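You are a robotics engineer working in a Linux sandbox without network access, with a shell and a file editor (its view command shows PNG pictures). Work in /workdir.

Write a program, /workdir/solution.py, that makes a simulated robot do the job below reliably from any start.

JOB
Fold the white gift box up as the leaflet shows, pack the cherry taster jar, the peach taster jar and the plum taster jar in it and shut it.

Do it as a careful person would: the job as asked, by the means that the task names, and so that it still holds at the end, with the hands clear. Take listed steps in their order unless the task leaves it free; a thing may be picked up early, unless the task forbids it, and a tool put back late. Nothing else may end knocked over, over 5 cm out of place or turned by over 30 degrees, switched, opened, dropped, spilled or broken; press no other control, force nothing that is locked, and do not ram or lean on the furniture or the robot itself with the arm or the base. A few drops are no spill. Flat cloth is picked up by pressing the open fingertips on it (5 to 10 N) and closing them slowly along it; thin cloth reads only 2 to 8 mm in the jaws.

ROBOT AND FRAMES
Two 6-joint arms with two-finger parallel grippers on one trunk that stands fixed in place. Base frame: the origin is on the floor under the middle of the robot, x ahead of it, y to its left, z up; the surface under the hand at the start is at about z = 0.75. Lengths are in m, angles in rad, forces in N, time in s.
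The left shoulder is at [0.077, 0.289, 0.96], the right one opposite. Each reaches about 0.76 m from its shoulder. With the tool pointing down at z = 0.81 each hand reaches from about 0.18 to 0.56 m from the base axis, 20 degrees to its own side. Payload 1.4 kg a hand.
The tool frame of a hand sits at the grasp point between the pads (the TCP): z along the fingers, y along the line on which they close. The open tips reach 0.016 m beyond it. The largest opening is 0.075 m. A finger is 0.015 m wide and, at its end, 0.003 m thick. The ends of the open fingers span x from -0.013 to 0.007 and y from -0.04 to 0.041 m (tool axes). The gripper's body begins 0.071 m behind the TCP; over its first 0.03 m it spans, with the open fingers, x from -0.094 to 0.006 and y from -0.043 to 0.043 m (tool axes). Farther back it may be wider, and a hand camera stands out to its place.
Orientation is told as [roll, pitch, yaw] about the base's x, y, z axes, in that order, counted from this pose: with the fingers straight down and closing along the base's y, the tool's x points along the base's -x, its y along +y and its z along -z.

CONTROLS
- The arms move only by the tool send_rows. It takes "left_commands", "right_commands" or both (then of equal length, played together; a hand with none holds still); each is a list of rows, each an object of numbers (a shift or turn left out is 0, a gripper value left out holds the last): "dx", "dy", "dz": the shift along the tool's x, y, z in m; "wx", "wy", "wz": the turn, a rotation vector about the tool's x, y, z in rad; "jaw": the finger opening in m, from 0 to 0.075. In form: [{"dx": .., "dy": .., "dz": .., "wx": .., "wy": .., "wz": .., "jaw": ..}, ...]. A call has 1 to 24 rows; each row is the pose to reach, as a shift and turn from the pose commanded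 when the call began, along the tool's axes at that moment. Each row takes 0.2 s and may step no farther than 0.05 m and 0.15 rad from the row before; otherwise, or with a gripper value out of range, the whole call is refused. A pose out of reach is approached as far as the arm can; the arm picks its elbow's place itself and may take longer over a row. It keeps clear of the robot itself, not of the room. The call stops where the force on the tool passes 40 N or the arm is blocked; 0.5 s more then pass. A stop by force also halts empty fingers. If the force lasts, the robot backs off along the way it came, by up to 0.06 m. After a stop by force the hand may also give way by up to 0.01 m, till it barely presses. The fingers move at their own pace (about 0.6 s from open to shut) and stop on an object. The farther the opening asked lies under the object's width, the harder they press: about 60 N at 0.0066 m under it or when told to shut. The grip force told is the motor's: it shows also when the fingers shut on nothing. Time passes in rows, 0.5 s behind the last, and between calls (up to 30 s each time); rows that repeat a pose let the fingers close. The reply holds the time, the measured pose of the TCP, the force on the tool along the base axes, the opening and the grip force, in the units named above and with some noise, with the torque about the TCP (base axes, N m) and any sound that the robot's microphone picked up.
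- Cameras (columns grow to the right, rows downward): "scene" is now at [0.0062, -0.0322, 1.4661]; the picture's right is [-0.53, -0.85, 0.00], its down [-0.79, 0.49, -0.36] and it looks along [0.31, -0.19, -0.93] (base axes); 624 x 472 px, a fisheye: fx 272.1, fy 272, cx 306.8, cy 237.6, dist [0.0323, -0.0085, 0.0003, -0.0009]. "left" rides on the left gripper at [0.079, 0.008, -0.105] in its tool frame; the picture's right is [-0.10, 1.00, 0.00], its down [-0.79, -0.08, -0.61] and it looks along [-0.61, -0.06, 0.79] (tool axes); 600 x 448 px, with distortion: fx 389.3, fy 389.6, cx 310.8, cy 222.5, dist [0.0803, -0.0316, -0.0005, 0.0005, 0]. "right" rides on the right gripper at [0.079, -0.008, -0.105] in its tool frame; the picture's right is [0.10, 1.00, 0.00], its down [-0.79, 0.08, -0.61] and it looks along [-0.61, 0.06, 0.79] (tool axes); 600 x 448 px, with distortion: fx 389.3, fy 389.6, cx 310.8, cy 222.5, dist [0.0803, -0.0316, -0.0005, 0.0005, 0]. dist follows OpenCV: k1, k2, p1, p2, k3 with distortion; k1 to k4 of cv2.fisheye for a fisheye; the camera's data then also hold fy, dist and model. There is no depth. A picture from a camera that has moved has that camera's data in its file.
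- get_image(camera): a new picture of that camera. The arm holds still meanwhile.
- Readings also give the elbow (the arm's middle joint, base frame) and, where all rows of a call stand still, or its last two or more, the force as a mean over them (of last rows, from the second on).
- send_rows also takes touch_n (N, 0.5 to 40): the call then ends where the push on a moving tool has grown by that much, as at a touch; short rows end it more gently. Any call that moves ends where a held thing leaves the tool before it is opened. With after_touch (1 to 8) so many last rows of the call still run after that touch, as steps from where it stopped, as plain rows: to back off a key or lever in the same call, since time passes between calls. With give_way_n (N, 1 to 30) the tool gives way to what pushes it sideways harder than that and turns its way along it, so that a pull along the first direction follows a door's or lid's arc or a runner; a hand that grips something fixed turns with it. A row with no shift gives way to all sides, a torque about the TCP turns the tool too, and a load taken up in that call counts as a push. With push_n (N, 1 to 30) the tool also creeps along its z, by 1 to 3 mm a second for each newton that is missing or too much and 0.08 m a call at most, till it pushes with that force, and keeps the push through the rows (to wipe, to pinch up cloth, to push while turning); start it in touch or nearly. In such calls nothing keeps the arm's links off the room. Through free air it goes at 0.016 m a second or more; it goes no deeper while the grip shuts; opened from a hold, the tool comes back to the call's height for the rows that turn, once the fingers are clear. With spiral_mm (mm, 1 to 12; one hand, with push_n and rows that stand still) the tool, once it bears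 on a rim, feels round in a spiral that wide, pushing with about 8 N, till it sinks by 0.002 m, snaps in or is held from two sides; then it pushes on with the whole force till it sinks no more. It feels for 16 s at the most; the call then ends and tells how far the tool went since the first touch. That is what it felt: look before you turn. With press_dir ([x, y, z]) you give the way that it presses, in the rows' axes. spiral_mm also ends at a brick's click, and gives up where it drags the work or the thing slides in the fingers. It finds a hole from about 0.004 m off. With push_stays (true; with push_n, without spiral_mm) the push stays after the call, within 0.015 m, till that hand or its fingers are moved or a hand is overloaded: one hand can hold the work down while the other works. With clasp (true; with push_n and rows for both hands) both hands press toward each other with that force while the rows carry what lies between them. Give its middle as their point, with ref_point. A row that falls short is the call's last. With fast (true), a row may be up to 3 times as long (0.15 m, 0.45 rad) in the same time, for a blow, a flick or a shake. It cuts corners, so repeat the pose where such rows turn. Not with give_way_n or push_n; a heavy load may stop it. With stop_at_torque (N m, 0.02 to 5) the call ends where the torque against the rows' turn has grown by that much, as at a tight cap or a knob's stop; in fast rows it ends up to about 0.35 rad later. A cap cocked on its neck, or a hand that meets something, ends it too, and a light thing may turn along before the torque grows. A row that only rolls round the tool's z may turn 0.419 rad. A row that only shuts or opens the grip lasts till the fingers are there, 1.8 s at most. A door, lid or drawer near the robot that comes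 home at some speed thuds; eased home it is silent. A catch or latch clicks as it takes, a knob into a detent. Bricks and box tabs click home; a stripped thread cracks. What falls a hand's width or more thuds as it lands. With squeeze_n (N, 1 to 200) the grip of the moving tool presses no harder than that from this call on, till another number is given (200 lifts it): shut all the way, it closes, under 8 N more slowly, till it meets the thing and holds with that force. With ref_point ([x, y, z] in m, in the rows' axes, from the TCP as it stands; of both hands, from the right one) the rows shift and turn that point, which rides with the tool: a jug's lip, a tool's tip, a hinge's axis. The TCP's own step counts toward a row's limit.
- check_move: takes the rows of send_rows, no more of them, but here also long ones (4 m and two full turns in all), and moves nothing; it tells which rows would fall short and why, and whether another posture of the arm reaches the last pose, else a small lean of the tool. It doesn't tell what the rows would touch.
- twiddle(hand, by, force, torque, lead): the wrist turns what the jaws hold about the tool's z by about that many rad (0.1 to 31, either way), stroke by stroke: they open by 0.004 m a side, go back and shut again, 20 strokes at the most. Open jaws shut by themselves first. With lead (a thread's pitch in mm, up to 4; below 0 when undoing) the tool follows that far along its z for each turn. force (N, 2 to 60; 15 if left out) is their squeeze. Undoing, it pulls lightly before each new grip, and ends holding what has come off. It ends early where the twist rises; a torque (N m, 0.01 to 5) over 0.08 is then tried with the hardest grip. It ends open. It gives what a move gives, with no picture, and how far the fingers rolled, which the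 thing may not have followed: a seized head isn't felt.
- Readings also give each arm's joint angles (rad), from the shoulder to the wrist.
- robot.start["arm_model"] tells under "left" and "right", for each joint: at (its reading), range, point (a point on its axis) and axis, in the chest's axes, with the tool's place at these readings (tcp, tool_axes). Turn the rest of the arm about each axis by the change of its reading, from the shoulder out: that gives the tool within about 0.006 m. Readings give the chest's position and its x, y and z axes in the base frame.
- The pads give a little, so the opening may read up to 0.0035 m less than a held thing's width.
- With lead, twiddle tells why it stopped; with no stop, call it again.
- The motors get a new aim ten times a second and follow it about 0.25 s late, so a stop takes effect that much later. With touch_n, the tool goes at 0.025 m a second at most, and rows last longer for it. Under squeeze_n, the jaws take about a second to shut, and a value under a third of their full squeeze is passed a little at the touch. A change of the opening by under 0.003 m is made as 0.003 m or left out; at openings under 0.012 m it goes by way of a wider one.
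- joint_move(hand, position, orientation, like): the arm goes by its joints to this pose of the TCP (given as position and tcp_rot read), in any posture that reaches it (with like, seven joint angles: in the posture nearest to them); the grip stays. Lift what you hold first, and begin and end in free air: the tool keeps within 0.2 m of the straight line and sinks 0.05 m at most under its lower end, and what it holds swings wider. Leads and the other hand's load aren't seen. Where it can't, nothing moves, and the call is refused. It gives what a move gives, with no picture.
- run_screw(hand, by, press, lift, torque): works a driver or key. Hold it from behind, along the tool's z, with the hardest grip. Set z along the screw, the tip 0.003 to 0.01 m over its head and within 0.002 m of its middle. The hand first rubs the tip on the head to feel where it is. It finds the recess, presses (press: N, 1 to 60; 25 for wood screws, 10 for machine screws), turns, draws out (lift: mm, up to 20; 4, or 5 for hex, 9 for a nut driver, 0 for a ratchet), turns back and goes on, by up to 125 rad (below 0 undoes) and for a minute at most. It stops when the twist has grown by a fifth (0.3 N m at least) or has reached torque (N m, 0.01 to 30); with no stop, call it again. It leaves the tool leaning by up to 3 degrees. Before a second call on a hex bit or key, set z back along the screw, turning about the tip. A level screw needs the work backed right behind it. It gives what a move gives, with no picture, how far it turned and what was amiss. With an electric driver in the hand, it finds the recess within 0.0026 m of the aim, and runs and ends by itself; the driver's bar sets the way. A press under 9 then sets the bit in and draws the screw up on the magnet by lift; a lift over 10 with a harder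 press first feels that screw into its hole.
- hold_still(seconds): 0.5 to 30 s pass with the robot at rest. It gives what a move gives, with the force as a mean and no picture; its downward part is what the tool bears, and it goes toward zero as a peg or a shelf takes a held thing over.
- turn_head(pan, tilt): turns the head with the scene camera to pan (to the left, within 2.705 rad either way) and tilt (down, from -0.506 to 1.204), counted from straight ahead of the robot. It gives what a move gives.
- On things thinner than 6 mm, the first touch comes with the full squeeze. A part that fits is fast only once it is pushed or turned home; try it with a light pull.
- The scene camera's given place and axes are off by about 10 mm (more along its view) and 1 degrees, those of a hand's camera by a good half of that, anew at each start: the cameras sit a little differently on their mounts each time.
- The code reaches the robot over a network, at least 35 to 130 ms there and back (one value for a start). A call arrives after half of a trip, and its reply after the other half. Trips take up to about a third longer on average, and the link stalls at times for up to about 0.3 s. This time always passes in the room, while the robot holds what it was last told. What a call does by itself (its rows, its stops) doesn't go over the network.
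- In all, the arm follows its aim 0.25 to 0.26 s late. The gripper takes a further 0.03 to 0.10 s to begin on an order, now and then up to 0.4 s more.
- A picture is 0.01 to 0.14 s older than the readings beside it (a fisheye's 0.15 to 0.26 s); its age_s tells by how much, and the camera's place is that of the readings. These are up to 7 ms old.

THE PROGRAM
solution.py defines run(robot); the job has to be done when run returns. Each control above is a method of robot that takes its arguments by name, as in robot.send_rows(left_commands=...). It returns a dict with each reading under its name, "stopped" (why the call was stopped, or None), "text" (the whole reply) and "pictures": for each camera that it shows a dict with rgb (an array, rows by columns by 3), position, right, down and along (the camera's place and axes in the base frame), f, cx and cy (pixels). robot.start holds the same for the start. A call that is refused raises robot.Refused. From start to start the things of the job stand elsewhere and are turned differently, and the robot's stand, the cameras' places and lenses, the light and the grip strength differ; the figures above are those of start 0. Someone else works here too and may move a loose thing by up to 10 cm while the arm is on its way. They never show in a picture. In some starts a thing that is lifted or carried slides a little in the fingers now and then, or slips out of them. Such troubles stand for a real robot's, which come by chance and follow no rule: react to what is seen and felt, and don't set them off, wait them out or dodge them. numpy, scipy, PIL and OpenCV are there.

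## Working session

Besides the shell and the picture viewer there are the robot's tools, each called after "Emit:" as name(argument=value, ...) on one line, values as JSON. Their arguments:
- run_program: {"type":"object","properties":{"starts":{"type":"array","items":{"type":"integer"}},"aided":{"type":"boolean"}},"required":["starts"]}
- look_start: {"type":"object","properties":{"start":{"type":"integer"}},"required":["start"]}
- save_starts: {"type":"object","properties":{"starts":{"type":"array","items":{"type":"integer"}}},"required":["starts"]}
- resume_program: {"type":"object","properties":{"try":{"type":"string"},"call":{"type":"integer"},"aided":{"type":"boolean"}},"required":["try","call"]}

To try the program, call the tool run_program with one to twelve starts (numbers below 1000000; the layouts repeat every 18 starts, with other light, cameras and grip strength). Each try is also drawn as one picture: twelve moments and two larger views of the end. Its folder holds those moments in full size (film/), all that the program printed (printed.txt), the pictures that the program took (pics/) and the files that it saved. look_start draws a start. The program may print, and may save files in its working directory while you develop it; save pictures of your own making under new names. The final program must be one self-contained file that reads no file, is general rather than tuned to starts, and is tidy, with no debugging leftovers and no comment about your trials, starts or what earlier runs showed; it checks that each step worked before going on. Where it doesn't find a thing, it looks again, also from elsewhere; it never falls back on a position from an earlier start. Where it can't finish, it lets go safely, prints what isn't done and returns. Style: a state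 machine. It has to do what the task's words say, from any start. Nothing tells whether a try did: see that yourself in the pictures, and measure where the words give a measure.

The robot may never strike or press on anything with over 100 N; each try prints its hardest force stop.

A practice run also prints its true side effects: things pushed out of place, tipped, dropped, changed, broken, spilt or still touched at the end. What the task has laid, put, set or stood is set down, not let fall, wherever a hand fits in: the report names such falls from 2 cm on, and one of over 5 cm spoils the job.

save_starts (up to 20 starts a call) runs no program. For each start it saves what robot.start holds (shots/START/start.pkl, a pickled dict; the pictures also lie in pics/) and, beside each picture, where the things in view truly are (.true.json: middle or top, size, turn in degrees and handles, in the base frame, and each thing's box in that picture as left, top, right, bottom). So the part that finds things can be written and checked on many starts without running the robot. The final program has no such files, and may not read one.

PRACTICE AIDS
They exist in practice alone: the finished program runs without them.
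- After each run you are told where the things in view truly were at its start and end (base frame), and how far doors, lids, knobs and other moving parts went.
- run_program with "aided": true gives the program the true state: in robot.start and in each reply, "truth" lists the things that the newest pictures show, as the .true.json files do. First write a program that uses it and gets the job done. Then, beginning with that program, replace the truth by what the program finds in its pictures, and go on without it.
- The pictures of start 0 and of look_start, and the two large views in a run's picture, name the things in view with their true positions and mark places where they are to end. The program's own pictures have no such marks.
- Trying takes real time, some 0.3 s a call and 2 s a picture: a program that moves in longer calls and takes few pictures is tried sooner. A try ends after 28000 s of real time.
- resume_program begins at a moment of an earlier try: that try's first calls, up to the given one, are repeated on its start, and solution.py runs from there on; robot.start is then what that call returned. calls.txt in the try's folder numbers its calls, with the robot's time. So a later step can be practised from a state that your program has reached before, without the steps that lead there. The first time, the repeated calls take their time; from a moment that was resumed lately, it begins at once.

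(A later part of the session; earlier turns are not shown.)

Emit:
run_program(starts=[144,145,146,148,149,150,151,156,159,161], aided=true)

```text
start 144: the program ran to its end; ended at 1494 s after 693 calls; force stops 0; side effects: none; picture: runs/088_start144/film.png
truly, at the start (base frame, m): white gift box middle [0.439, 0.144, 0.751], turned 48.0 degrees; cherry taster jar middle [0.357, -0.165, 0.773], turned -96.0 degrees; white gift box inside top [0.437, 0.146, 0.753], turned 48.0 degrees; peach taster jar middle [0.437, -0.173, 0.773], turned -96.0 degrees; plum taster jar middle [0.517, -0.181, 0.773], turned -96.0 degrees; white gift box left back ear middle [0.304, 0.114, 0.751], turned to 0.0 degrees (shut 90.0, open 0.0); white gift box left lid wing middle [0.249, 0.175, 0.751], turned to 0.0 degrees (shut 90.0, open 0.0); white gift box back wall middle [0.378, 0.199, 0.751], turned to -0.0 degrees (shut 90.0, open 0.0); white gift box lid middle [0.319, 0.252, 0.751], turned to -0.0 degrees (shut 90.0, open 0.0); white gift box left outer wall middle [0.357, 0.051, 0.751], turned to -0.0 degrees (shut 90.0, open 0.0); white gift box left wall top middle [0.334, 0.026, 0.751], turned to -0.0 degrees (shut 90.0, open 0.0); white gift box left inner wall middle [0.312, 0.002, 0.751], turned to -0.0 degrees (shut 90.0, open 0.0); white gift box tuck flap middle [0.262, 0.303, 0.751], turned to -0.0 degrees (shut 90.0, open 0.0); taster jar tray middle [0.437, -0.173, 0.755], turned -96.0 degrees; white gift box left front ear middle [0.424, 0.006, 0.751], turned to -0.0 degrees (shut 90.0, open 0.0); white gift box right lid wing middle [0.388, 0.33, 0.751], turned to 0.0 degrees (shut 90.0, open 0.0)
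truly, at the end (base frame, m): white gift box middle [0.408, 0.018, 0.751], turned -82.0 degrees; white gift box left wall top middle [0.395, 0.107, 0.812], turned to 94.8 degrees (shut 90.0, open 0.0); white gift box left front ear middle [0.366, 0.103, 0.781], turned to 89.4 degrees (shut 90.0, open 0.0); taster jar tray middle [0.437, -0.173, 0.755], turned -96.0 degrees; white gift box left outer wall middle [0.395, 0.111, 0.782], turned to 89.6 degrees (shut 90.0, open 0.0); white gift box left inner wall middle [0.396, 0.104, 0.782], turned to 84.5 degrees (shut 90.0, open 0.0); white gift box left lid wing middle [0.398, 0.099, 0.788], turned to 91.4 degrees (shut 90.0, open 0.0); white gift box right wall top middle [0.421, -0.071, 0.813], turned to 84.4 degrees (shut 90.0, open 0.0)
truly, parts that move: white gift box left back ear turns from 90 (shut) to 0 (open) degrees: 0 at the start, -21.7 to 159 on the way, 89.4 at the end; white gift box left lid wing turns from 90 (shut) to 0 (open) degrees: 0 at the start, -0.2 to 153.7 on the way, 91.4 at the end; white gift box back wall turns from 90 (shut) to 0 (open) degrees: -0 at the start, -0 to 145.7 on the way, 91.2 at the end; white gift box lid turns from 90 (shut) to 0 (open) degrees: -0 at the start, -7 to 91.4 on the way, 91.4 at the end; white gift box left outer wall turns from 90 (shut) to 0 (open) degrees: -0 at the start, -0 to 90.3 on the way, 89.6 at the end; white gift box left wall top turns from 90 (shut) to 0 (open) degrees: -0 at the start, -0 to 99 on the way, 94.8 at the end; white gift box left inner wall turns from 90 (shut) to 0 (open) degrees: -0 at the start, -0 to 110.4 on the way, 84.5 at the end; white gift box tuck flap turns from 90 (shut) to 0 (open) degrees: -0 at the start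, -1.8 to 127.3 on the way, 88.2 at the end
END 1494 [] troubles 0 crashes 0

start 145: the program ran to its end; ended at 1651 s after 749 calls; force stops 0; side effects: none; picture: runs/088_start145/film.png
truly, at the start (base frame, m): white gift box middle [0.388, 0.21, 0.751], turned -102.0 degrees; cherry taster jar middle [0.422, -0.252, 0.773], turned 51.0 degrees; white gift box inside top [0.391, 0.209, 0.753], turned -102.0 degrees; peach taster jar middle [0.359, -0.202, 0.773], turned 51.0 degrees; plum taster jar middle [0.297, -0.152, 0.773], turned 51.0 degrees; white gift box front wall middle [0.308, 0.226, 0.751], turned to 0.0 degrees (shut 90.0, open 0.0); white gift box right front ear middle [0.286, 0.116, 0.751], turned to -0.0 degrees (shut 90.0, open 0.0); white gift box right outer wall middle [0.363, 0.088, 0.751], turned to -0.0 degrees (shut 90.0, open 0.0); taster jar tray middle [0.359, -0.202, 0.755], turned 51.0 degrees; white gift box right inner wall middle [0.349, 0.023, 0.751], turned to -0.0 degrees (shut 90.0, open 0.0); white gift box back wall middle [0.468, 0.193, 0.751], turned to -0.0 degrees (shut 90.0, open 0.0); white gift box right wall top middle [0.356, 0.055, 0.751], turned to -0.0 degrees (shut 90.0, open 0.0); white gift box right back ear middle [0.444, 0.083, 0.751], turned to 0.0 degrees (shut 90.0, open 0.0); white gift box left front ear middle [0.331, 0.336, 0.751], turned to -0.0 degrees (shut 90.0, open 0.0); white gift box left outer wall middle [0.413, 0.331, 0.751], turned to -0.0 degrees (shut 90.0, open 0.0); white gift box left back ear middle [0.489, 0.304, 0.751], turned to 0.0 degrees (shut 90.0, open 0.0)
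truly, at the end (base frame, m): white gift box middle [0.41, 0.018, 0.751], turned -82.0 degrees; taster jar tray middle [0.359, -0.202, 0.755], turned 51.0 degrees; white gift box left wall top middle [0.397, 0.108, 0.813], turned to 85.0 degrees (shut 90.0, open 0.0); white gift box left front ear middle [0.368, 0.103, 0.781], turned to 89.4 degrees (shut 90.0, open 0.0); white gift box left outer wall middle [0.396, 0.111, 0.782], turned to 89.6 degrees (shut 90.0, open 0.0); white gift box left inner wall middle [0.397, 0.104, 0.783], turned to 94.3 degrees (shut 90.0, open 0.0); white gift box left lid wing middle [0.399, 0.1, 0.788], turned to 89.0 degrees (shut 90.0, open 0.0); white gift box right wall top middle [0.423, -0.071, 0.813], turned to 81.9 degrees (shut 90.0, open 0.0); white gift box right outer wall middle [0.423, -0.074, 0.782], turned to 89.6 degrees (shut 90.0, open 0.0); white gift box right inner wall middle [0.422, -0.067, 0.784], turned to 97.4 degrees (shut 90.0, open 0.0)
truly, parts that move: white gift box front wall turns from 90 (shut) to 0 (open) degrees: 0 at the start, 0 to 159.7 on the way, 89.3 at the end; white gift box right front ear turns from 90 (shut) to 0 (open) degrees: -0 at the start, -73.7 to 168 on the way, 89.4 at the end; white gift box right outer wall turns from 90 (shut) to 0 (open) degrees: -0 at the start, -0 to 90.2 on the way, 89.6 at the end; white gift box right inner wall turns from 90 (shut) to 0 (open) degrees: -0 at the start, -0 to 110.9 on the way, 97.4 at the end; white gift box back wall turns from 90 (shut) to 0 (open) degrees: -0 at the start, -0 to 145.2 on the way, 91.2 at the end; white gift box right wall top turns from 90 (shut) to 0 (open) degrees: -0 at the start, -0 to 98.6 on the way,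 81.9 at the end; white gift box right back ear turns from 90 (shut) to 0 (open) degrees: 0 at the start, -20.3 to 158.8 on the way, 89.5 at the end; white gift box left front ear turns from 90 (shut) to 0 (open) degrees: -0 at the start, -73.7 to 172 on the way, 89.4 at the end
END 1651 [] troubles 0 crashes 0

start 146: the program ran to its end; ended at 1610 s after 727 calls; force stops 2, the hardest at 40 N; side effects: none; picture: runs/088_start146/film.png
truly, at the start (base frame, m): white gift box middle [0.389, 0.171, 0.751], turned -64.0 degrees; cherry taster jar middle [0.385, -0.25, 0.773], turned -68.0 degrees; white gift box inside top [0.393, 0.173, 0.753], turned -64.0 degrees; peach taster jar middle [0.459, -0.22, 0.773], turned -68.0 degrees; plum taster jar middle [0.533, -0.189, 0.773], turned -68.0 degrees; white gift box front wall middle [0.315, 0.136, 0.751], turned to 0.0 degrees (shut 90.0, open 0.0); white gift box right front ear middle [0.365, 0.035, 0.751], turned to -0.0 degrees (shut 90.0, open 0.0); white gift box right outer wall middle [0.443, 0.06, 0.751], turned to -0.0 degrees (shut 90.0, open 0.0); white gift box left front ear middle [0.267, 0.238, 0.751], turned to -0.0 degrees (shut 90.0, open 0.0); white gift box right wall top middle [0.458, 0.029, 0.751], turned to -0.0 degrees (shut 90.0, open 0.0); white gift box back wall middle [0.463, 0.207, 0.751], turned to -0.0 degrees (shut 90.0, open 0.0); white gift box left outer wall middle [0.335, 0.283, 0.751], turned to -0.0 degrees (shut 90.0, open 0.0); white gift box right inner wall middle [0.472, 0.0, 0.751], turned to -0.0 degrees (shut 90.0, open 0.0); white gift box right back ear middle [0.51, 0.105, 0.751], turned to 0.0 degrees (shut 90.0, open 0.0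); white gift box left wall top middle [0.32, 0.313, 0.751], turned to -0.0 degrees (shut 90.0, open 0.0); white gift box left back ear middle [0.412, 0.308, 0.751], turned to 0.0 degrees (shut 90.0, open 0.0)
truly, at the end (base frame, m): taster jar tray middle [0.459, -0.22, 0.755], turned -68.0 degrees; white gift box left wall top middle [0.418, 0.101, 0.812], turned to 94.5 degrees (shut 90.0, open 0.0); white gift box right wall top middle [0.425, -0.08, 0.813], turned to 85.0 degrees (shut 90.0, open 0.0); white gift box left outer wall middle [0.418, 0.104, 0.782], turned to 89.6 degrees (shut 90.0, open 0.0); white gift box right outer wall middle [0.425, -0.083, 0.782], turned to 89.6 degrees (shut 90.0, open 0.0); white gift box left inner wall middle [0.419, 0.097, 0.782], turned to 84.8 degrees (shut 90.0, open 0.0); white gift box left lid wing middle [0.42, 0.092, 0.788], turned to 90.9 degrees (shut 90.0, open 0.0); white gift box right inner wall middle [0.425, -0.076, 0.783], turned to 94.3 degrees (shut 90.0, open 0.0)
truly, parts that move: white gift box front wall turns from 90 (shut) to 0 (open) degrees: 0 at the start, 0 to 156.1 on the way, 89.2 at the end; white gift box right front ear turns from 90 (shut) to 0 (open) degrees: -0 at the start, -61.8 to 168.4 on the way, 89.4 at the end; white gift box right outer wall turns from 90 (shut) to 0 (open) degrees: -0 at the start, -0 to 90.4 on the way, 89.6 at the end; white gift box left front ear turns from 90 (shut) to 0 (open) degrees: -0 at the start, -61.8 to 172 on the way, 89.5 at the end; white gift box right wall top turns from 90 (shut) to 0 (open) degrees: -0 at the start, -0.2 to 98.5 on the way, 85 at the end; white gift box back wall turns from 90 (shut) to 0 (open) degrees: -0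 at the start, -0 to 146 on the way, 91.2 at the end; white gift box left outer wall turns from 90 (shut) to 0 (open) degrees: -0 at the start, -0 to 90.3 on the way, 89.6 at the end; white gift box right inner wall turns from 90 (shut) to 0 (open) degrees: -0 at the start, -0.1 to 110.2 on the way, 94.3 at the end
END 1610 [] troubles 2 crashes 0

start 148: the program ran to its end; ended at 1681 s after 748 calls; force stops 0; side effects: none; picture: runs/088_start148/film.png
truly, at the start (base frame, m): white gift box middle [0.408, 0.2, 0.751], turned -83.0 degrees; cherry taster jar middle [0.442, -0.189, 0.773], turned 154.0 degrees; white gift box inside top [0.412, 0.201, 0.753], turned -83.0 degrees; peach taster jar middle [0.408, -0.261, 0.773], turned 154.0 degrees; plum taster jar middle [0.373, -0.333, 0.773], turned 154.0 degrees; white gift box front wall middle [0.327, 0.19, 0.751], turned to 0.0 degrees (shut 90.0, open 0.0); white gift box right front ear middle [0.342, 0.079, 0.751], turned to -0.0 degrees (shut 90.0, open 0.0); white gift box right outer wall middle [0.423, 0.077, 0.751], turned to -0.0 degrees (shut 90.0, open 0.0); white gift box right wall top middle [0.427, 0.044, 0.751], turned to -0.0 degrees (shut 90.0, open 0.0); white gift box left front ear middle [0.314, 0.302, 0.751], turned to -0.0 degrees (shut 90.0, open 0.0); white gift box right inner wall middle [0.431, 0.011, 0.751], turned to -0.0 degrees (shut 90.0, open 0.0); white gift box back wall middle [0.49, 0.21, 0.751], turned to -0.0 degrees (shut 90.0, open 0.0); white gift box right back ear middle [0.502, 0.099, 0.751], turned to 0.0 degrees (shut 90.0, open 0.0); white gift box left outer wall middle [0.393, 0.323, 0.751], turned to -0.0 degrees (shut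 90.0, open 0.0); white gift box left wall top middle [0.389, 0.357, 0.751], turned to -0.0 degrees (shut 90.0, open 0.0); white gift box left back ear middle [0.474, 0.322, 0.751], turned to 0.0 degrees (shut 90.0, open 0.0)
truly, at the end (base frame, m): white gift box middle [0.405, 0.013, 0.751], turned -82.0 degrees; taster jar tray middle [0.408, -0.261, 0.755], turned 154.0 degrees; white gift box left wall top middle [0.392, 0.102, 0.812], turned to 94.7 degrees (shut 90.0, open 0.0); white gift box left outer wall middle [0.392, 0.106, 0.782], turned to 89.6 degrees (shut 90.0, open 0.0); white gift box left inner wall middle [0.393, 0.099, 0.782], turned to 84.6 degrees (shut 90.0, open 0.0); white gift box left lid wing middle [0.395, 0.094, 0.788], turned to 91.0 degrees (shut 90.0, open 0.0); white gift box right wall top middle [0.418, -0.076, 0.813], turned to 85.7 degrees (shut 90.0, open 0.0); white gift box right outer wall middle [0.418, -0.079, 0.782], turned to 89.6 degrees (shut 90.0, open 0.0); white gift box right inner wall middle [0.417, -0.072, 0.783], turned to 93.6 degrees (shut 90.0, open 0.0)
truly, parts that move: white gift box front wall turns from 90 (shut) to 0 (open) degrees: 0 at the start, 0 to 160.7 on the way, 89.3 at the end; white gift box right front ear turns from 90 (shut) to 0 (open) degrees: -0 at the start, -77.1 to 165.3 on the way, 89.4 at the end; white gift box right outer wall turns from 90 (shut) to 0 (open) degrees: -0 at the start, -0 to 90.4 on the way, 89.6 at the end; white gift box right wall top turns from 90 (shut) to 0 (open) degrees: -0 at the start, -0.1 to 99 on the way, 85.7 at the end; white gift box left front ear turns from 90 (shut) to 0 (open) degrees: -0 at the start, -77.1 to 171 on the way,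 89.4 at the end; white gift box right inner wall turns from 90 (shut) to 0 (open) degrees: -0 at the start, -0 to 110.1 on the way, 93.6 at the end; white gift box back wall turns from 90 (shut) to 0 (open) degrees: -0 at the start, -0 to 145.3 on the way, 91.2 at the end; white gift box right back ear turns from 90 (shut) to 0 (open) degrees: 0 at the start, -20.6 to 155.7 on the way, 89.5 at the end
END 1680 [] troubles 0 crashes 0

start 149: the program ran to its end; ended at 1532 s after 679 calls; force stops 0; side effects: none; picture: runs/088_start149/film.png
truly, at the start (base frame, m): white gift box middle [0.33, 0.211, 0.751], turned -83.0 degrees; cherry taster jar middle [0.422, -0.318, 0.773], turned -15.0 degrees; white gift box inside top [0.334, 0.212, 0.753], turned -83.0 degrees; peach taster jar middle [0.443, -0.24, 0.773], turned -15.0 degrees; plum taster jar middle [0.464, -0.163, 0.773], turned -15.0 degrees; white gift box right outer wall middle [0.344, 0.088, 0.751], turned to -0.0 degrees (shut 90.0, open 0.0); white gift box right front ear middle [0.263, 0.091, 0.751], turned to -0.0 degrees (shut 90.0, open 0.0); white gift box right wall top middle [0.348, 0.055, 0.751], turned to -0.0 degrees (shut 90.0, open 0.0); white gift box right inner wall middle [0.352, 0.022, 0.751], turned to -0.0 degrees (shut 90.0, open 0.0); white gift box front wall middle [0.249, 0.202, 0.751], turned to 0.0 degrees (shut 90.0, open 0.0); white gift box right back ear middle [0.423, 0.109, 0.751], turned to 0.0 degrees (shut 90.0, open 0.0); white gift box back wall middle [0.412, 0.221, 0.751], turned to -0.0 degrees (shut 90.0, open 0.0); taster jar tray middle [0.443, -0.24, 0.755], turned -15.0 degrees; white gift box right lid wing middle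 [0.504, 0.126, 0.751], turned to 0.0 degrees (shut 90.0, open 0.0); white gift box lid middle [0.492, 0.23, 0.751], turned to -0.0 degrees (shut 90.0, open 0.0); white gift box left front ear middle [0.238, 0.314, 0.751], turned to -0.0 degrees (shut 90.0, open 0.0)
truly, at the end (base frame, m): white gift box middle [0.416, 0.021, 0.751], turned -82.0 degrees; taster jar tray middle [0.443, -0.24, 0.755], turned -15.0 degrees; white gift box left wall top middle [0.403, 0.111, 0.812], turned to 94.6 degrees (shut 90.0, open 0.0); white gift box left front ear middle [0.374, 0.107, 0.781], turned to 89.4 degrees (shut 90.0, open 0.0); white gift box left outer wall middle [0.403, 0.114, 0.782], turned to 89.6 degrees (shut 90.0, open 0.0); white gift box left inner wall middle [0.404, 0.107, 0.782], turned to 84.7 degrees (shut 90.0, open 0.0); white gift box left lid wing middle [0.406, 0.102, 0.788], turned to 91.1 degrees (shut 90.0, open 0.0); white gift box right wall top middle [0.429, -0.068, 0.813], turned to 83.8 degrees (shut 90.0, open 0.0); white gift box right outer wall middle [0.429, -0.071, 0.782], turned to 89.6 degrees (shut 90.0, open 0.0); white gift box right inner wall middle [0.428, -0.064, 0.784], turned to 95.4 degrees (shut 90.0, open 0.0)
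truly, parts that move: white gift box right outer wall turns from 90 (shut) to 0 (open) degrees: -0 at the start, -0 to 90.4 on the way, 89.6 at the end; white gift box right front ear turns from 90 (shut) to 0 (open) degrees: -0 at the start, -21.6 to 160.2 on the way, 89.5 at the end; white gift box right wall top turns from 90 (shut) to 0 (open) degrees: -0 at the start, -0.1 to 97.9 on the way, 83.8 at the end; white gift box right inner wall turns from 90 (shut) to 0 (open) degrees: -0 at the start, -0 to 110.6 on the way, 95.4 at the end; white gift box front wall turns from 90 (shut) to 0 (open) degrees: 0 at the start, 0 to 144.2 on the way, 89.2 at the end; white gift box right back ear turns from 90 (shut) to 0 (open) degrees: 0 at the start, -10.8 to 157.2 on the way, 89.4 at the end; white gift box back wall turns from 90 (shut) to 0 (open) degrees: -0 at the start, -0 to 146.9 on the way, 91.2 at the end; white gift box right lid wing turns from 90 (shut) to 0 (open) degrees: 0 at the start, -0.8 to 150 on the way, 89.3 at the end
END 1532 [] troubles 0 crashes 0

start 150: the program ran to its end; ended at 2722 s after 1280 calls; force stops 0; side effects: none; picture: runs/088_start150/film.png
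truly, at the start (base frame, m): white gift box middle [0.406, 0.162, 0.751], turned -138.0 degrees; cherry taster jar middle [0.336, -0.274, 0.773], turned -104.0 degrees; white gift box inside top [0.408, 0.159, 0.753], turned -138.0 degrees; peach taster jar middle [0.414, -0.293, 0.773], turned -104.0 degrees; plum taster jar middle [0.491, -0.312, 0.773], turned -104.0 degrees; white gift box right wall top middle [0.288, 0.056, 0.751], turned to -0.0 degrees (shut 90.0, open 0.0); white gift box right inner wall middle [0.264, 0.034, 0.751], turned to -0.0 degrees (shut 90.0, open 0.0); white gift box right outer wall middle [0.314, 0.079, 0.751], turned to -0.0 degrees (shut 90.0, open 0.0); white gift box right front ear middle [0.268, 0.146, 0.751], turned to -0.0 degrees (shut 90.0, open 0.0); white gift box right back ear middle [0.376, 0.027, 0.751], turned to 0.0 degrees (shut 90.0, open 0.0); taster jar tray middle [0.414, -0.293, 0.755], turned -104.0 degrees; white gift box front wall middle [0.351, 0.223, 0.751], turned to 0.0 degrees (shut 90.0, open 0.0); white gift box right lid wing middle [0.437, -0.029, 0.751], turned to 0.0 degrees (shut 90.0, open 0.0); white gift box back wall middle [0.461, 0.101, 0.751], turned to -0.0 degrees (shut 90.0, open 0.0); white gift box lid middle [0.515, 0.041, 0.751], turned to -0.0 degrees (shut 90.0, open 0.0); white gift box left front ear middle [0.435, 0.297, 0.751], turned to -0.0 degrees (shut 90.0, open 0.0)
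truly, at the end (base frame, m): white gift box middle [0.385, 0.032, 0.751], turned -41.0 degrees; cherry taster jar middle [0.383, 0.016, 0.772], turned 89.0 degrees; white gift box inside top [0.388, 0.035, 0.753], turned -41.0 degrees; peach taster jar middle [0.344, 0.055, 0.772], turned -64.0 degrees; plum taster jar middle [0.491, -0.312, 0.773], turned -104.0 degrees; white gift box front wall middle [0.352, -0.007, 0.782], turned to 90.7 degrees (shut 90.0, open 0.0); white gift box right wall top middle [0.454, -0.027, 0.813], turned to 81.8 degrees (shut 90.0, open 0.0); white gift box right front ear middle [0.435, -0.049, 0.78], turned to 89.5 degrees (shut 90.0, open 0.0); white gift box lid middle [0.419, 0.071, 0.862], turned to 0.3 degrees (shut 90.0, open 0.0); white gift box right inner wall middle [0.451, -0.025, 0.784], turned to 97.4 degrees (shut 90.0, open 0.0); white gift box right outer wall middle [0.456, -0.029, 0.782], turned to 89.6 degrees (shut 90.0, open 0.0); white gift box back wall middle [0.419, 0.071, 0.782], turned to 89.8 degrees (shut 90.0, open 0.0); white gift box left wall top middle [0.317, 0.091, 0.813], turned to 84.4 degrees (shut 90.0, open 0.0); white gift box right back ear middle [0.473, -0.005, 0.781], turned to 89.5 degrees (shut 90.0, open 0.0); white gift box right lid wing middle [0.498, 0.003, 0.863], turned to -0.4 degrees (shut 90.0, open 0.0); white gift box left outer wall middle [0.314, 0.093, 0.782], turned to 89.6 degrees (shut 90.0, open 0.0)
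truly, parts that move: white gift box right wall top turns from 90 (shut) to 0 (open) degrees: -0 at the start, -0 to 99.1 on the way, 81.8 at the end; white gift box right inner wall turns from 90 (shut) to 0 (open) degrees: -0 at the start, -0.1 to 110.8 on the way, 97.4 at the end; white gift box right outer wall turns from 90 (shut) to 0 (open) degrees: -0 at the start, -0 to 90.4 on the way, 89.6 at the end; white gift box right front ear turns from 90 (shut) to 0 (open) degrees: -0 at the start, -50.3 to 160.6 on the way, 89.5 at the end; white gift box right back ear turns from 90 (shut) to 0 (open) degrees: 0 at the start, -20.5 to 150.3 on the way, 89.5 at the end; white gift box front wall turns from 90 (shut) to 0 (open) degrees: 0 at the start, -0.2 to 152.9 on the way, 90.7 at the end; white gift box right lid wing turns from 90 (shut) to 0 (open) degrees: 0 at the start, -0.4 to 0.1 on the way, -0.4 at the end; white gift box back wall turns from 90 (shut) to 0 (open) degrees: -0 at the start, -0 to 145.3 on the way, 89.8 at the end
END 2721 ['pack the peach jar', 'pack the plum jar'] troubles 11 crashes 0

start 151: the program ran to its end; ended at 1504 s after 675 calls; force stops 0; side effects: none; picture: runs/088_start151/film.png
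truly, at the start (base frame, m): white gift box middle [0.417, 0.014, 0.751], turned -27.0 degrees; cherry taster jar middle [0.608, -0.286, 0.773], turned 62.0 degrees; white gift box inside top [0.419, 0.018, 0.753], turned -27.0 degrees; peach taster jar middle [0.537, -0.249, 0.773], turned 62.0 degrees; plum taster jar middle [0.466, -0.211, 0.773], turned 62.0 degrees; white gift box left wall top middle [0.277, 0.087, 0.751], turned to -0.0 degrees (shut 90.0, open 0.0); white gift box left outer wall middle [0.307, 0.071, 0.751], turned to -0.0 degrees (shut 90.0, open 0.0); white gift box left front ear middle [0.28, -0.006, 0.751], turned to -0.0 degrees (shut 90.0, open 0.0); white gift box left inner wall middle [0.248, 0.102, 0.751], turned to -0.0 degrees (shut 90.0, open 0.0); white gift box left back ear middle [0.354, 0.137, 0.751], turned to 0.0 degrees (shut 90.0, open 0.0); white gift box front wall middle [0.38, -0.058, 0.751], turned to 0.0 degrees (shut 90.0, open 0.0); white gift box back wall middle [0.455, 0.087, 0.751], turned to -0.0 degrees (shut 90.0, open 0.0); white gift box left lid wing middle [0.399, 0.207, 0.751], turned to 0.0 degrees (shut 90.0, open 0.0); white gift box right front ear middle [0.48, -0.109, 0.751], turned to -0.0 degrees (shut 90.0, open 0.0); taster jar tray middle [0.537, -0.249, 0.755], turned 62.0 degrees; white gift box lid middle [0.492, 0.159, 0.751], turned to -0.0 degrees (shut 90.0, open 0.0)
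truly, at the end (base frame, m): white gift box left wall top middle [0.411, 0.096, 0.812], turned to 94.8 degrees (shut 90.0, open 0.0); white gift box left outer wall middle [0.411, 0.1, 0.782], turned to 89.6 degrees (shut 90.0, open 0.0); taster jar tray middle [0.537, -0.249, 0.755], turned 62.0 degrees; white gift box left inner wall middle [0.412, 0.093, 0.782], turned to 84.5 degrees (shut 90.0, open 0.0); white gift box left lid wing middle [0.414, 0.088, 0.788], turned to 91.9 degrees (shut 90.0, open 0.0); white gift box right wall top middle [0.431, -0.083, 0.813], turned to 86.9 degrees (shut 90.0, open 0.0); white gift box right outer wall middle [0.431, -0.086, 0.782], turned to 89.5 degrees (shut 90.0, open 0.0); white gift box right inner wall middle [0.43, -0.079, 0.783], turned to 92.5 degrees (shut 90.0, open 0.0)
truly, parts that move: white gift box left wall top turns from 90 (shut) to 0 (open) degrees: -0 at the start, -0 to 98.3 on the way, 94.8 at the end; white gift box left outer wall turns from 90 (shut) to 0 (open) degrees: -0 at the start, -0 to 90.4 on the way, 89.6 at the end; white gift box left front ear turns from 90 (shut) to 0 (open) degrees: -0 at the start, -71.3 to 171 on the way, 89.4 at the end; white gift box left inner wall turns from 90 (shut) to 0 (open) degrees: -0 at the start, -0 to 109.8 on the way, 84.5 at the end; white gift box left back ear turns from 90 (shut) to 0 (open) degrees: 0 at the start, -21.1 to 155.3 on the way, 89.5 at the end; white gift box front wall turns from 90 (shut) to 0 (open) degrees: 0 at the start, 0 to 158.9 on the way, 89.2 at the end; white gift box back wall turns from 90 (shut) to 0 (open) degrees: -0 at the start, -0 to 145.5 on the way, 91.2 at the end; white gift box left lid wing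 turns from 90 (shut) to 0 (open) degrees: 0 at the start, -0.5 to 154.3 on the way, 91.9 at the end
END 1504 [] troubles 0 crashes 0

start 156: the program ran to its end; ended at 1588 s after 713 calls; force stops 0; side effects: none; picture: runs/088_start156/film.png
truly, at the start (base frame, m): white gift box middle [0.473, 0.141, 0.751], turned -50.0 degrees; cherry taster jar middle [0.306, -0.165, 0.773], turned -83.0 degrees; white gift box inside top [0.476, 0.144, 0.753], turned -50.0 degrees; peach taster jar middle [0.385, -0.156, 0.773], turned -83.0 degrees; plum taster jar middle [0.465, -0.146, 0.773], turned -83.0 degrees; taster jar tray middle [0.385, -0.156, 0.755], turned -83.0 degrees; white gift box left front ear middle [0.339, 0.175, 0.751], turned to -0.0 degrees (shut 90.0, open 0.0); white gift box front wall middle [0.411, 0.088, 0.751], turned to 0.0 degrees (shut 90.0, open 0.0); white gift box left outer wall middle [0.393, 0.236, 0.751], turned to -0.0 degrees (shut 90.0, open 0.0); white gift box left wall top middle [0.371, 0.262, 0.751], turned to -0.0 degrees (shut 90.0, open 0.0); white gift box left inner wall middle [0.349, 0.287, 0.751], turned to -0.0 degrees (shut 90.0, open 0.0); white gift box right front ear middle [0.485, 0.003, 0.751], turned to -0.0 degrees (shut 90.0, open 0.0); white gift box left back ear middle [0.462, 0.279, 0.751], turned to 0.0 degrees (shut 90.0, open 0.0); white gift box back wall middle [0.536, 0.195, 0.751], turned to -0.0 degrees (shut 90.0, open 0.0); white gift box right outer wall middle [0.553, 0.047, 0.751], turned to -0.0 degrees (shut 90.0, open 0.0); white gift box right wall top middle [0.575, 0.021, 0.751], turned to -0.0 degrees (shut 90.0, open 0.0)
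truly, at the end (base frame, m): taster jar tray middle [0.385, -0.156, 0.755], turned -83.0 degrees; white gift box left wall top middle [0.397, 0.119, 0.812], turned to 94.7 degrees (shut 90.0, open 0.0); white gift box left front ear middle [0.369, 0.115, 0.781], turned to 89.4 degrees (shut 90.0, open 0.0); white gift box left outer wall middle [0.397, 0.123, 0.782], turned to 89.6 degrees (shut 90.0, open 0.0); white gift box left inner wall middle [0.398, 0.116, 0.782], turned to 84.6 degrees (shut 90.0, open 0.0); white gift box left lid wing middle [0.4, 0.111, 0.788], turned to 92.5 degrees (shut 90.0, open 0.0); white gift box right wall top middle [0.425, -0.059, 0.813], turned to 86.8 degrees (shut 90.0, open 0.0); white gift box right front ear middle [0.396, -0.063, 0.781], turned to 89.4 degrees (shut 90.0, open 0.0)
truly, parts that move: white gift box left front ear turns from 90 (shut) to 0 (open) degrees: -0 at the start, -72.9 to 171.6 on the way, 89.4 at the end; white gift box front wall turns from 90 (shut) to 0 (open) degrees: 0 at the start, 0 to 159.4 on the way, 89.2 at the end; white gift box left outer wall turns from 90 (shut) to 0 (open) degrees: -0 at the start, -0 to 90.1 on the way, 89.6 at the end; white gift box left wall top turns from 90 (shut) to 0 (open) degrees: -0 at the start, -0.1 to 98.9 on the way, 94.7 at the end; white gift box left inner wall turns from 90 (shut) to 0 (open) degrees: -0 at the start, -0 to 110.3 on the way, 84.6 at the end; white gift box right front ear turns from 90 (shut) to 0 (open) degrees: -0 at the start, -72.9 to 166.8 on the way, 89.4 at the end; white gift box left back ear turns from 90 (shut) to 0 (open) degrees: 0 at the start, -20.5 to 154.2 on the way, 89.4 at the end; white gift box back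 wall turns from 90 (shut) to 0 (open) degrees: -0 at the start, -0 to 145.3 on the way, 91.2 at the end
END 1588 [] troubles 0 crashes 0

start 159: the program ran to its end; ended at 1728 s after 773 calls; force stops 2, the hardest at 40 N; side effects: none; picture: runs/088_start159/film.png
truly, at the start (base frame, m): white gift box middle [0.421, 0.098, 0.751], turned -106.0 degrees; cherry taster jar middle [0.325, -0.253, 0.773], turned -69.0 degrees; white gift box inside top [0.425, 0.097, 0.753], turned -106.0 degrees; peach taster jar middle [0.4, -0.225, 0.773], turned -69.0 degrees; plum taster jar middle [0.475, -0.196, 0.773], turned -69.0 degrees; white gift box front wall middle [0.342, 0.121, 0.751], turned to 0.0 degrees (shut 90.0, open 0.0); white gift box right front ear middle [0.312, 0.013, 0.751], turned to -0.0 degrees (shut 90.0, open 0.0); taster jar tray middle [0.4, -0.225, 0.755], turned -69.0 degrees; white gift box right outer wall middle [0.386, -0.021, 0.751], turned to -0.0 degrees (shut 90.0, open 0.0); white gift box right wall top middle [0.376, -0.053, 0.751], turned to -0.0 degrees (shut 90.0, open 0.0); white gift box left front ear middle [0.375, 0.229, 0.751], turned to -0.0 degrees (shut 90.0, open 0.0); white gift box right inner wall middle [0.367, -0.085, 0.751], turned to -0.0 degrees (shut 90.0, open 0.0); white gift box back wall middle [0.5, 0.075, 0.751], turned to -0.0 degrees (shut 90.0, open 0.0); white gift box right back ear middle [0.466, -0.033, 0.751], turned to 0.0 degrees (shut 90.0, open 0.0); white gift box left outer wall middle [0.456, 0.217, 0.751], turned to -0.0 degrees (shut 90.0, open 0.0); white gift box left wall top middle [0.465, 0.25, 0.751], turned to -0.0 degrees (shut 90.0, open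 0.0)
truly, at the end (base frame, m): white gift box middle [0.409, 0.01, 0.751], turned -83.0 degrees; taster jar tray middle [0.4, -0.225, 0.755], turned -69.0 degrees; white gift box left wall top middle [0.397, 0.099, 0.812], turned to 94.7 degrees (shut 90.0, open 0.0); white gift box left outer wall middle [0.397, 0.102, 0.782], turned to 89.6 degrees (shut 90.0, open 0.0); white gift box left inner wall middle [0.397, 0.095, 0.782], turned to 84.6 degrees (shut 90.0, open 0.0); white gift box left lid wing middle [0.399, 0.091, 0.788], turned to 89.9 degrees (shut 90.0, open 0.0); white gift box right wall top middle [0.42, -0.08, 0.813], turned to 87.2 degrees (shut 90.0, open 0.0); white gift box right outer wall middle [0.421, -0.083, 0.782], turned to 89.5 degrees (shut 90.0, open 0.0); white gift box right inner wall middle [0.42, -0.076, 0.783], turned to 92.1 degrees (shut 90.0, open 0.0)
truly, parts that move: white gift box front wall turns from 90 (shut) to 0 (open) degrees: 0 at the start, 0 to 159.6 on the way, 89.2 at the end; white gift box right front ear turns from 90 (shut) to 0 (open) degrees: -0 at the start, -73.5 to 171.3 on the way, 89.5 at the end; white gift box right outer wall turns from 90 (shut) to 0 (open) degrees: -0 at the start, -0 to 90.4 on the way, 89.5 at the end; white gift box right wall top turns from 90 (shut) to 0 (open) degrees: -0 at the start, -0 to 98.6 on the way, 87.2 at the end; white gift box left front ear turns from 90 (shut) to 0 (open) degrees: -0 at the start, -73.5 to 171.9 on the way, 89.5 at the end; white gift box right inner wall turns from 90 (shut) to 0 (open) degrees: -0 at the start, -0 to 110.2 on the way, 92.1 at the end; white gift box back wall turns from 90 (shut) to 0 (open) degrees: -0 at the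 start, -0 to 145.7 on the way, 91.2 at the end; white gift box right back ear turns from 90 (shut) to 0 (open) degrees: 0 at the start, -8.7 to 153.1 on the way, 89.5 at the end
END 1727 [] troubles 2 crashes 0

start 161: the program ran to its end; ended at 1714 s after 753 calls; force stops 0; side effects: none; picture: runs/088_start161/film.png
truly, at the start (base frame, m): white gift box middle [0.381, 0.237, 0.751], turned -129.0 degrees; cherry taster jar middle [0.333, -0.125, 0.773], turned -104.0 degrees; white gift box inside top [0.384, 0.234, 0.753], turned -129.0 degrees; peach taster jar middle [0.411, -0.145, 0.773], turned -104.0 degrees; plum taster jar middle [0.488, -0.165, 0.773], turned -104.0 degrees; white gift box right outer wall middle [0.303, 0.14, 0.751], turned to -0.0 degrees (shut 90.0, open 0.0); white gift box right wall top middle [0.282, 0.114, 0.751], turned to -0.0 degrees (shut 90.0, open 0.0); white gift box right inner wall middle [0.261, 0.088, 0.751], turned to -0.0 degrees (shut 90.0, open 0.0); white gift box right front ear middle [0.247, 0.199, 0.751], turned to -0.0 degrees (shut 90.0, open 0.0); white gift box right back ear middle [0.373, 0.099, 0.751], turned to 0.0 degrees (shut 90.0, open 0.0); taster jar tray middle [0.411, -0.145, 0.755], turned -104.0 degrees; white gift box front wall middle [0.317, 0.288, 0.751], turned to 0.0 degrees (shut 90.0, open 0.0); white gift box back wall middle [0.445, 0.185, 0.751], turned to -0.0 degrees (shut 90.0, open 0.0); white gift box right lid wing middle [0.442, 0.054, 0.751], turned to 0.0 degrees (shut 90.0, open 0.0); white gift box lid middle [0.507, 0.135, 0.751], turned to -0.0 degrees (shut 90.0, open 0.0); white gift box left outer wall middle [0.458, 0.334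, 0.751], turned to -0.0 degrees (shut 90.0, open 0.0)
truly, at the end (base frame, m): white gift box middle [0.395, 0.078, 0.751], turned -104.0 degrees; white gift box left front ear middle [0.387, 0.172, 0.781], turned to 89.4 degrees (shut 90.0, open 0.0); white gift box left wall top middle [0.416, 0.165, 0.813], turned to 84.1 degrees (shut 90.0, open 0.0); white gift box left outer wall middle [0.417, 0.169, 0.782], turned to 89.6 degrees (shut 90.0, open 0.0); white gift box left inner wall middle [0.415, 0.162, 0.784], turned to 95.1 degrees (shut 90.0, open 0.0); white gift box left lid wing middle [0.415, 0.156, 0.788], turned to 91.7 degrees (shut 90.0, open 0.0); white gift box front wall middle [0.344, 0.09, 0.782], turned to 89.2 degrees (shut 90.0, open 0.0); white gift box tuck flap middle [0.347, 0.089, 0.781], turned to 88.2 degrees (shut 90.0, open 0.0); taster jar tray middle [0.411, -0.145, 0.755], turned -104.0 degrees; white gift box lid middle [0.395, 0.078, 0.81], turned to 91.4 degrees (shut 90.0, open 0.0)
truly, parts that move: white gift box right outer wall turns from 90 (shut) to 0 (open) degrees: -0 at the start, -0 to 90.4 on the way, 89.6 at the end; white gift box right wall top turns from 90 (shut) to 0 (open) degrees: -0 at the start, -0 to 99.4 on the way, 94.7 at the end; white gift box right inner wall turns from 90 (shut) to 0 (open) degrees: -0 at the start, -0 to 110.5 on the way, 84.6 at the end; white gift box right front ear turns from 90 (shut) to 0 (open) degrees: -0 at the start, -39.3 to 166 on the way, 89.4 at the end; white gift box right back ear turns from 90 (shut) to 0 (open) degrees: 0 at the start, -10.2 to 155.2 on the way, 89.5 at the end; white gift box front wall turns from 90 (shut) to 0 (open) degrees: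 0 at the start, -0.2 to 149.6 on the way, 89.2 at the end; white gift box back wall turns from 90 (shut) to 0 (open) degrees: -0 at the start, -0 to 146.6 on the way, 91.2 at the end; white gift box right lid wing turns from 90 (shut) to 0 (open) degrees: 0 at the start, 0 to 154.2 on the way, 91.5 at the end
END 1713 [] troubles 0 crashes 0
```

```bash
cd /workdir; python3 tools/brief.py 088 146 150 159 | cut -c1-1500; python3 tools/brief.py 088 144 145 148 149 151 156 161 | sed -E 's/ [0-9]+:[a-z]+>{0,2}\.( |$)/ /g; s/ [0-9]+:[a-z]+>{0,2}\.( |$)/ /g' | cut -c1-300; grep -h "leant\|would meet" runs/088*/log.txt | cut -c1-120
```

```text
146  130:lifot>>A>> [reseat: a move was stopped: stopped in row 7 (left hand): force on tool pas]. 311:rafw. 340:rabw>>.. [fold: a move was stopped: stopped in row 22 (left hand): force on tool pass] 498:crfw. 551:crbw>. 631:forfei. 673:forbei. 712:folfei. 749:folbei>. 823:rarsw. 851:ralsw. 879:rorswo. 947:rolswo>. 1051:ch>.. 1123:pe.. 1166:pl.S.. 1239:forw. 1288:folw>. 1359:fot. 1400:crt. 1436:crrw. 1492:crlw. 1553:shl.{rW-14}
150  124:lifot>...{lfe+23} 288:rafw. 325:rabw. 369:crfw. 416:crbw>. 493:forfei>.{lfe+16} 563:forbei. 599:folfei. 643:folbei!. 676:rarsw. 710:ralsw.. 772:rorswo>. 885:rolswo>. 992:ch>.. 1052:pe.... [place_jar: right hand meets something]. [place_jar: right hand meets something]. [place_jar: right hand meets something]>>.S [seek_jar: no free way for right arm]>>>>>>>!. [plan: no way to pack peach jar]>>>>>>>>>!. [pick_jar: left hand meets something] [plan: no way to pack peach jar]>>>>>>>>> [plan: no way to pack peach jar]>>>>A>> [inspect: left arm is held up]>>>!. [pick_jar: left hand meets something] [plan: no way to pack peach jar]>>>>>>>>>
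159  145:lifot>> [reseat: a move was stopped: stopped in row 9 (left hand): force on tool pas]>>> [reseat: a move was stopped: stopped in row 11 (left hand): force on tool pa]. 373:rafw.A. 422:rabw>>. 537:crfw. 584:crbw>. 667:forfei>. 747:forbei. 785:folfei>. 868:folbei. 904:rarsw. 933:ralsw. 960:rorswo>. 1084:rolswo>. 1189:ch>.. 1259:pe.. 1289:pl.. 1331:forw. 1383:folw>. 1461:fot>. 1527:crt. 1561:crrw. 1618:crlw. 1667:shl.
144  305:crfw. 536:folfei>. 701:rorswo>. 815:rolswo>A>. 952:ch>.. 1031:pe... 1079:pl.. 1301:crt. 1434:shl.{rW+14,lW+16}
145  144:lifot>>>.. 458:crbw>. 733:folbei. 963:rolswo>. 1076:ch>.. 1140:pe.. 1189:pl.. 1409:crt. 1556:shl..{lW+15}
148  121:lifot>>>>.. 475:crbw>. 739:folbei. 949:rolswo>. 1061:ch>.. 1127:pe.S.. 1201:pl.. 1437:crt. 1579:shl.{lW+16}.{rW+13}
149  136:lifot>>>. 453:crbw>. 682:folbei!. 904:rolswo>. 1010:ch>.. 1076:pe.. 1115:pl.. 1339:crt. 
151  329:crfw. 576:folfei>. 655:folbei!. 866:rolswo>. 971:ch>.. 1046:pe.. 1086:pl.. 1309:crt. 1448:shl.{rW-17}
156  372:crfw. 617:folfei>. 797:rorswo>. 1021:ch>.. 1094:pe..A.A. 1174:pl.. 1392:crt. 1531:shl.{lW+15}
161  139:lifot>>> [meet 241 other arm] [meet 244 other arm]>. 489:crbw>. 652:forbei.{lfe+12} 831:ralsw. 976:rolswo>!. 1093:ch>.. 1172:pe.. 1208:pl>.. 1468:crt. 1655:shl.{lW+12}
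241 TEXT n87 left hand out of reach, approached as far as the arm can: row 23 (row 23: the arm would meet the other arm;
244 TEXT n91 left hand out of reach, approached as far as the arm can: row 6 (row 6: the arm would meet the other arm; s
```

```bash
cd /workdir && ls && wc -l src/*.py && cat final.sh mk.sh
```

```text
__pycache__
exp
final.sh
final_081.py
go.sh
last.sh
mk.sh
old
pics
runs
shots
show.sh
show2.sh
solution.py
src
src_073
src_074
src_075
src_076
src_080
src_081
src_081_pre
src_086
src_088
start0
surveys
tools
view
    81 src/cal.py
    52 src/cam.py
   252 src/cell.py
   138 src/dbg.py
   113 src/find.py
   132 src/geo.py
     7 src/head.py
   124 src/jobs.py
   248 src/kin.py
   162 src/look.py
   390 src/main.py
   424 src/motions.py
   211 src/plan.py
   124 src/rig.py
   120 src/rig0.py
   146 src/step.py
   112 src/trace.py
   182 src/track.py
  3018 total
#!/bin/bash
cd /workdir; cat src/head.py src/kin.py src/cam.py src/geo.py src/track.py src/look.py src/find.py src/plan.py src/rig.py src/step.py src/motions.py src/jobs.py src/cal.py src/cell.py src/main.py > ${1:-solution.py}
python3 -m py_compile ${1:-solution.py}
#!/bin/bash
# mk.sh experiment.py [checkpoint.pkl]
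cd /workdir; cat src/kin.py src/cam.py src/geo.py src/track.py src/look.py src/find.py src/plan.py src/rig.py src/step.py src/motions.py src/jobs.py src/cal.py src/cell.py src/main.py src/dbg.py src/trace.py $1 > solution.py
[ -n "$2" ] && python3 -c "
import sys,zlib,base64
print('BLOB=%r'%base64.b64encode(zlib.compress(open('$2','rb').read())).decode())" >> solution.py
python3 -m py_compile solution.py
```

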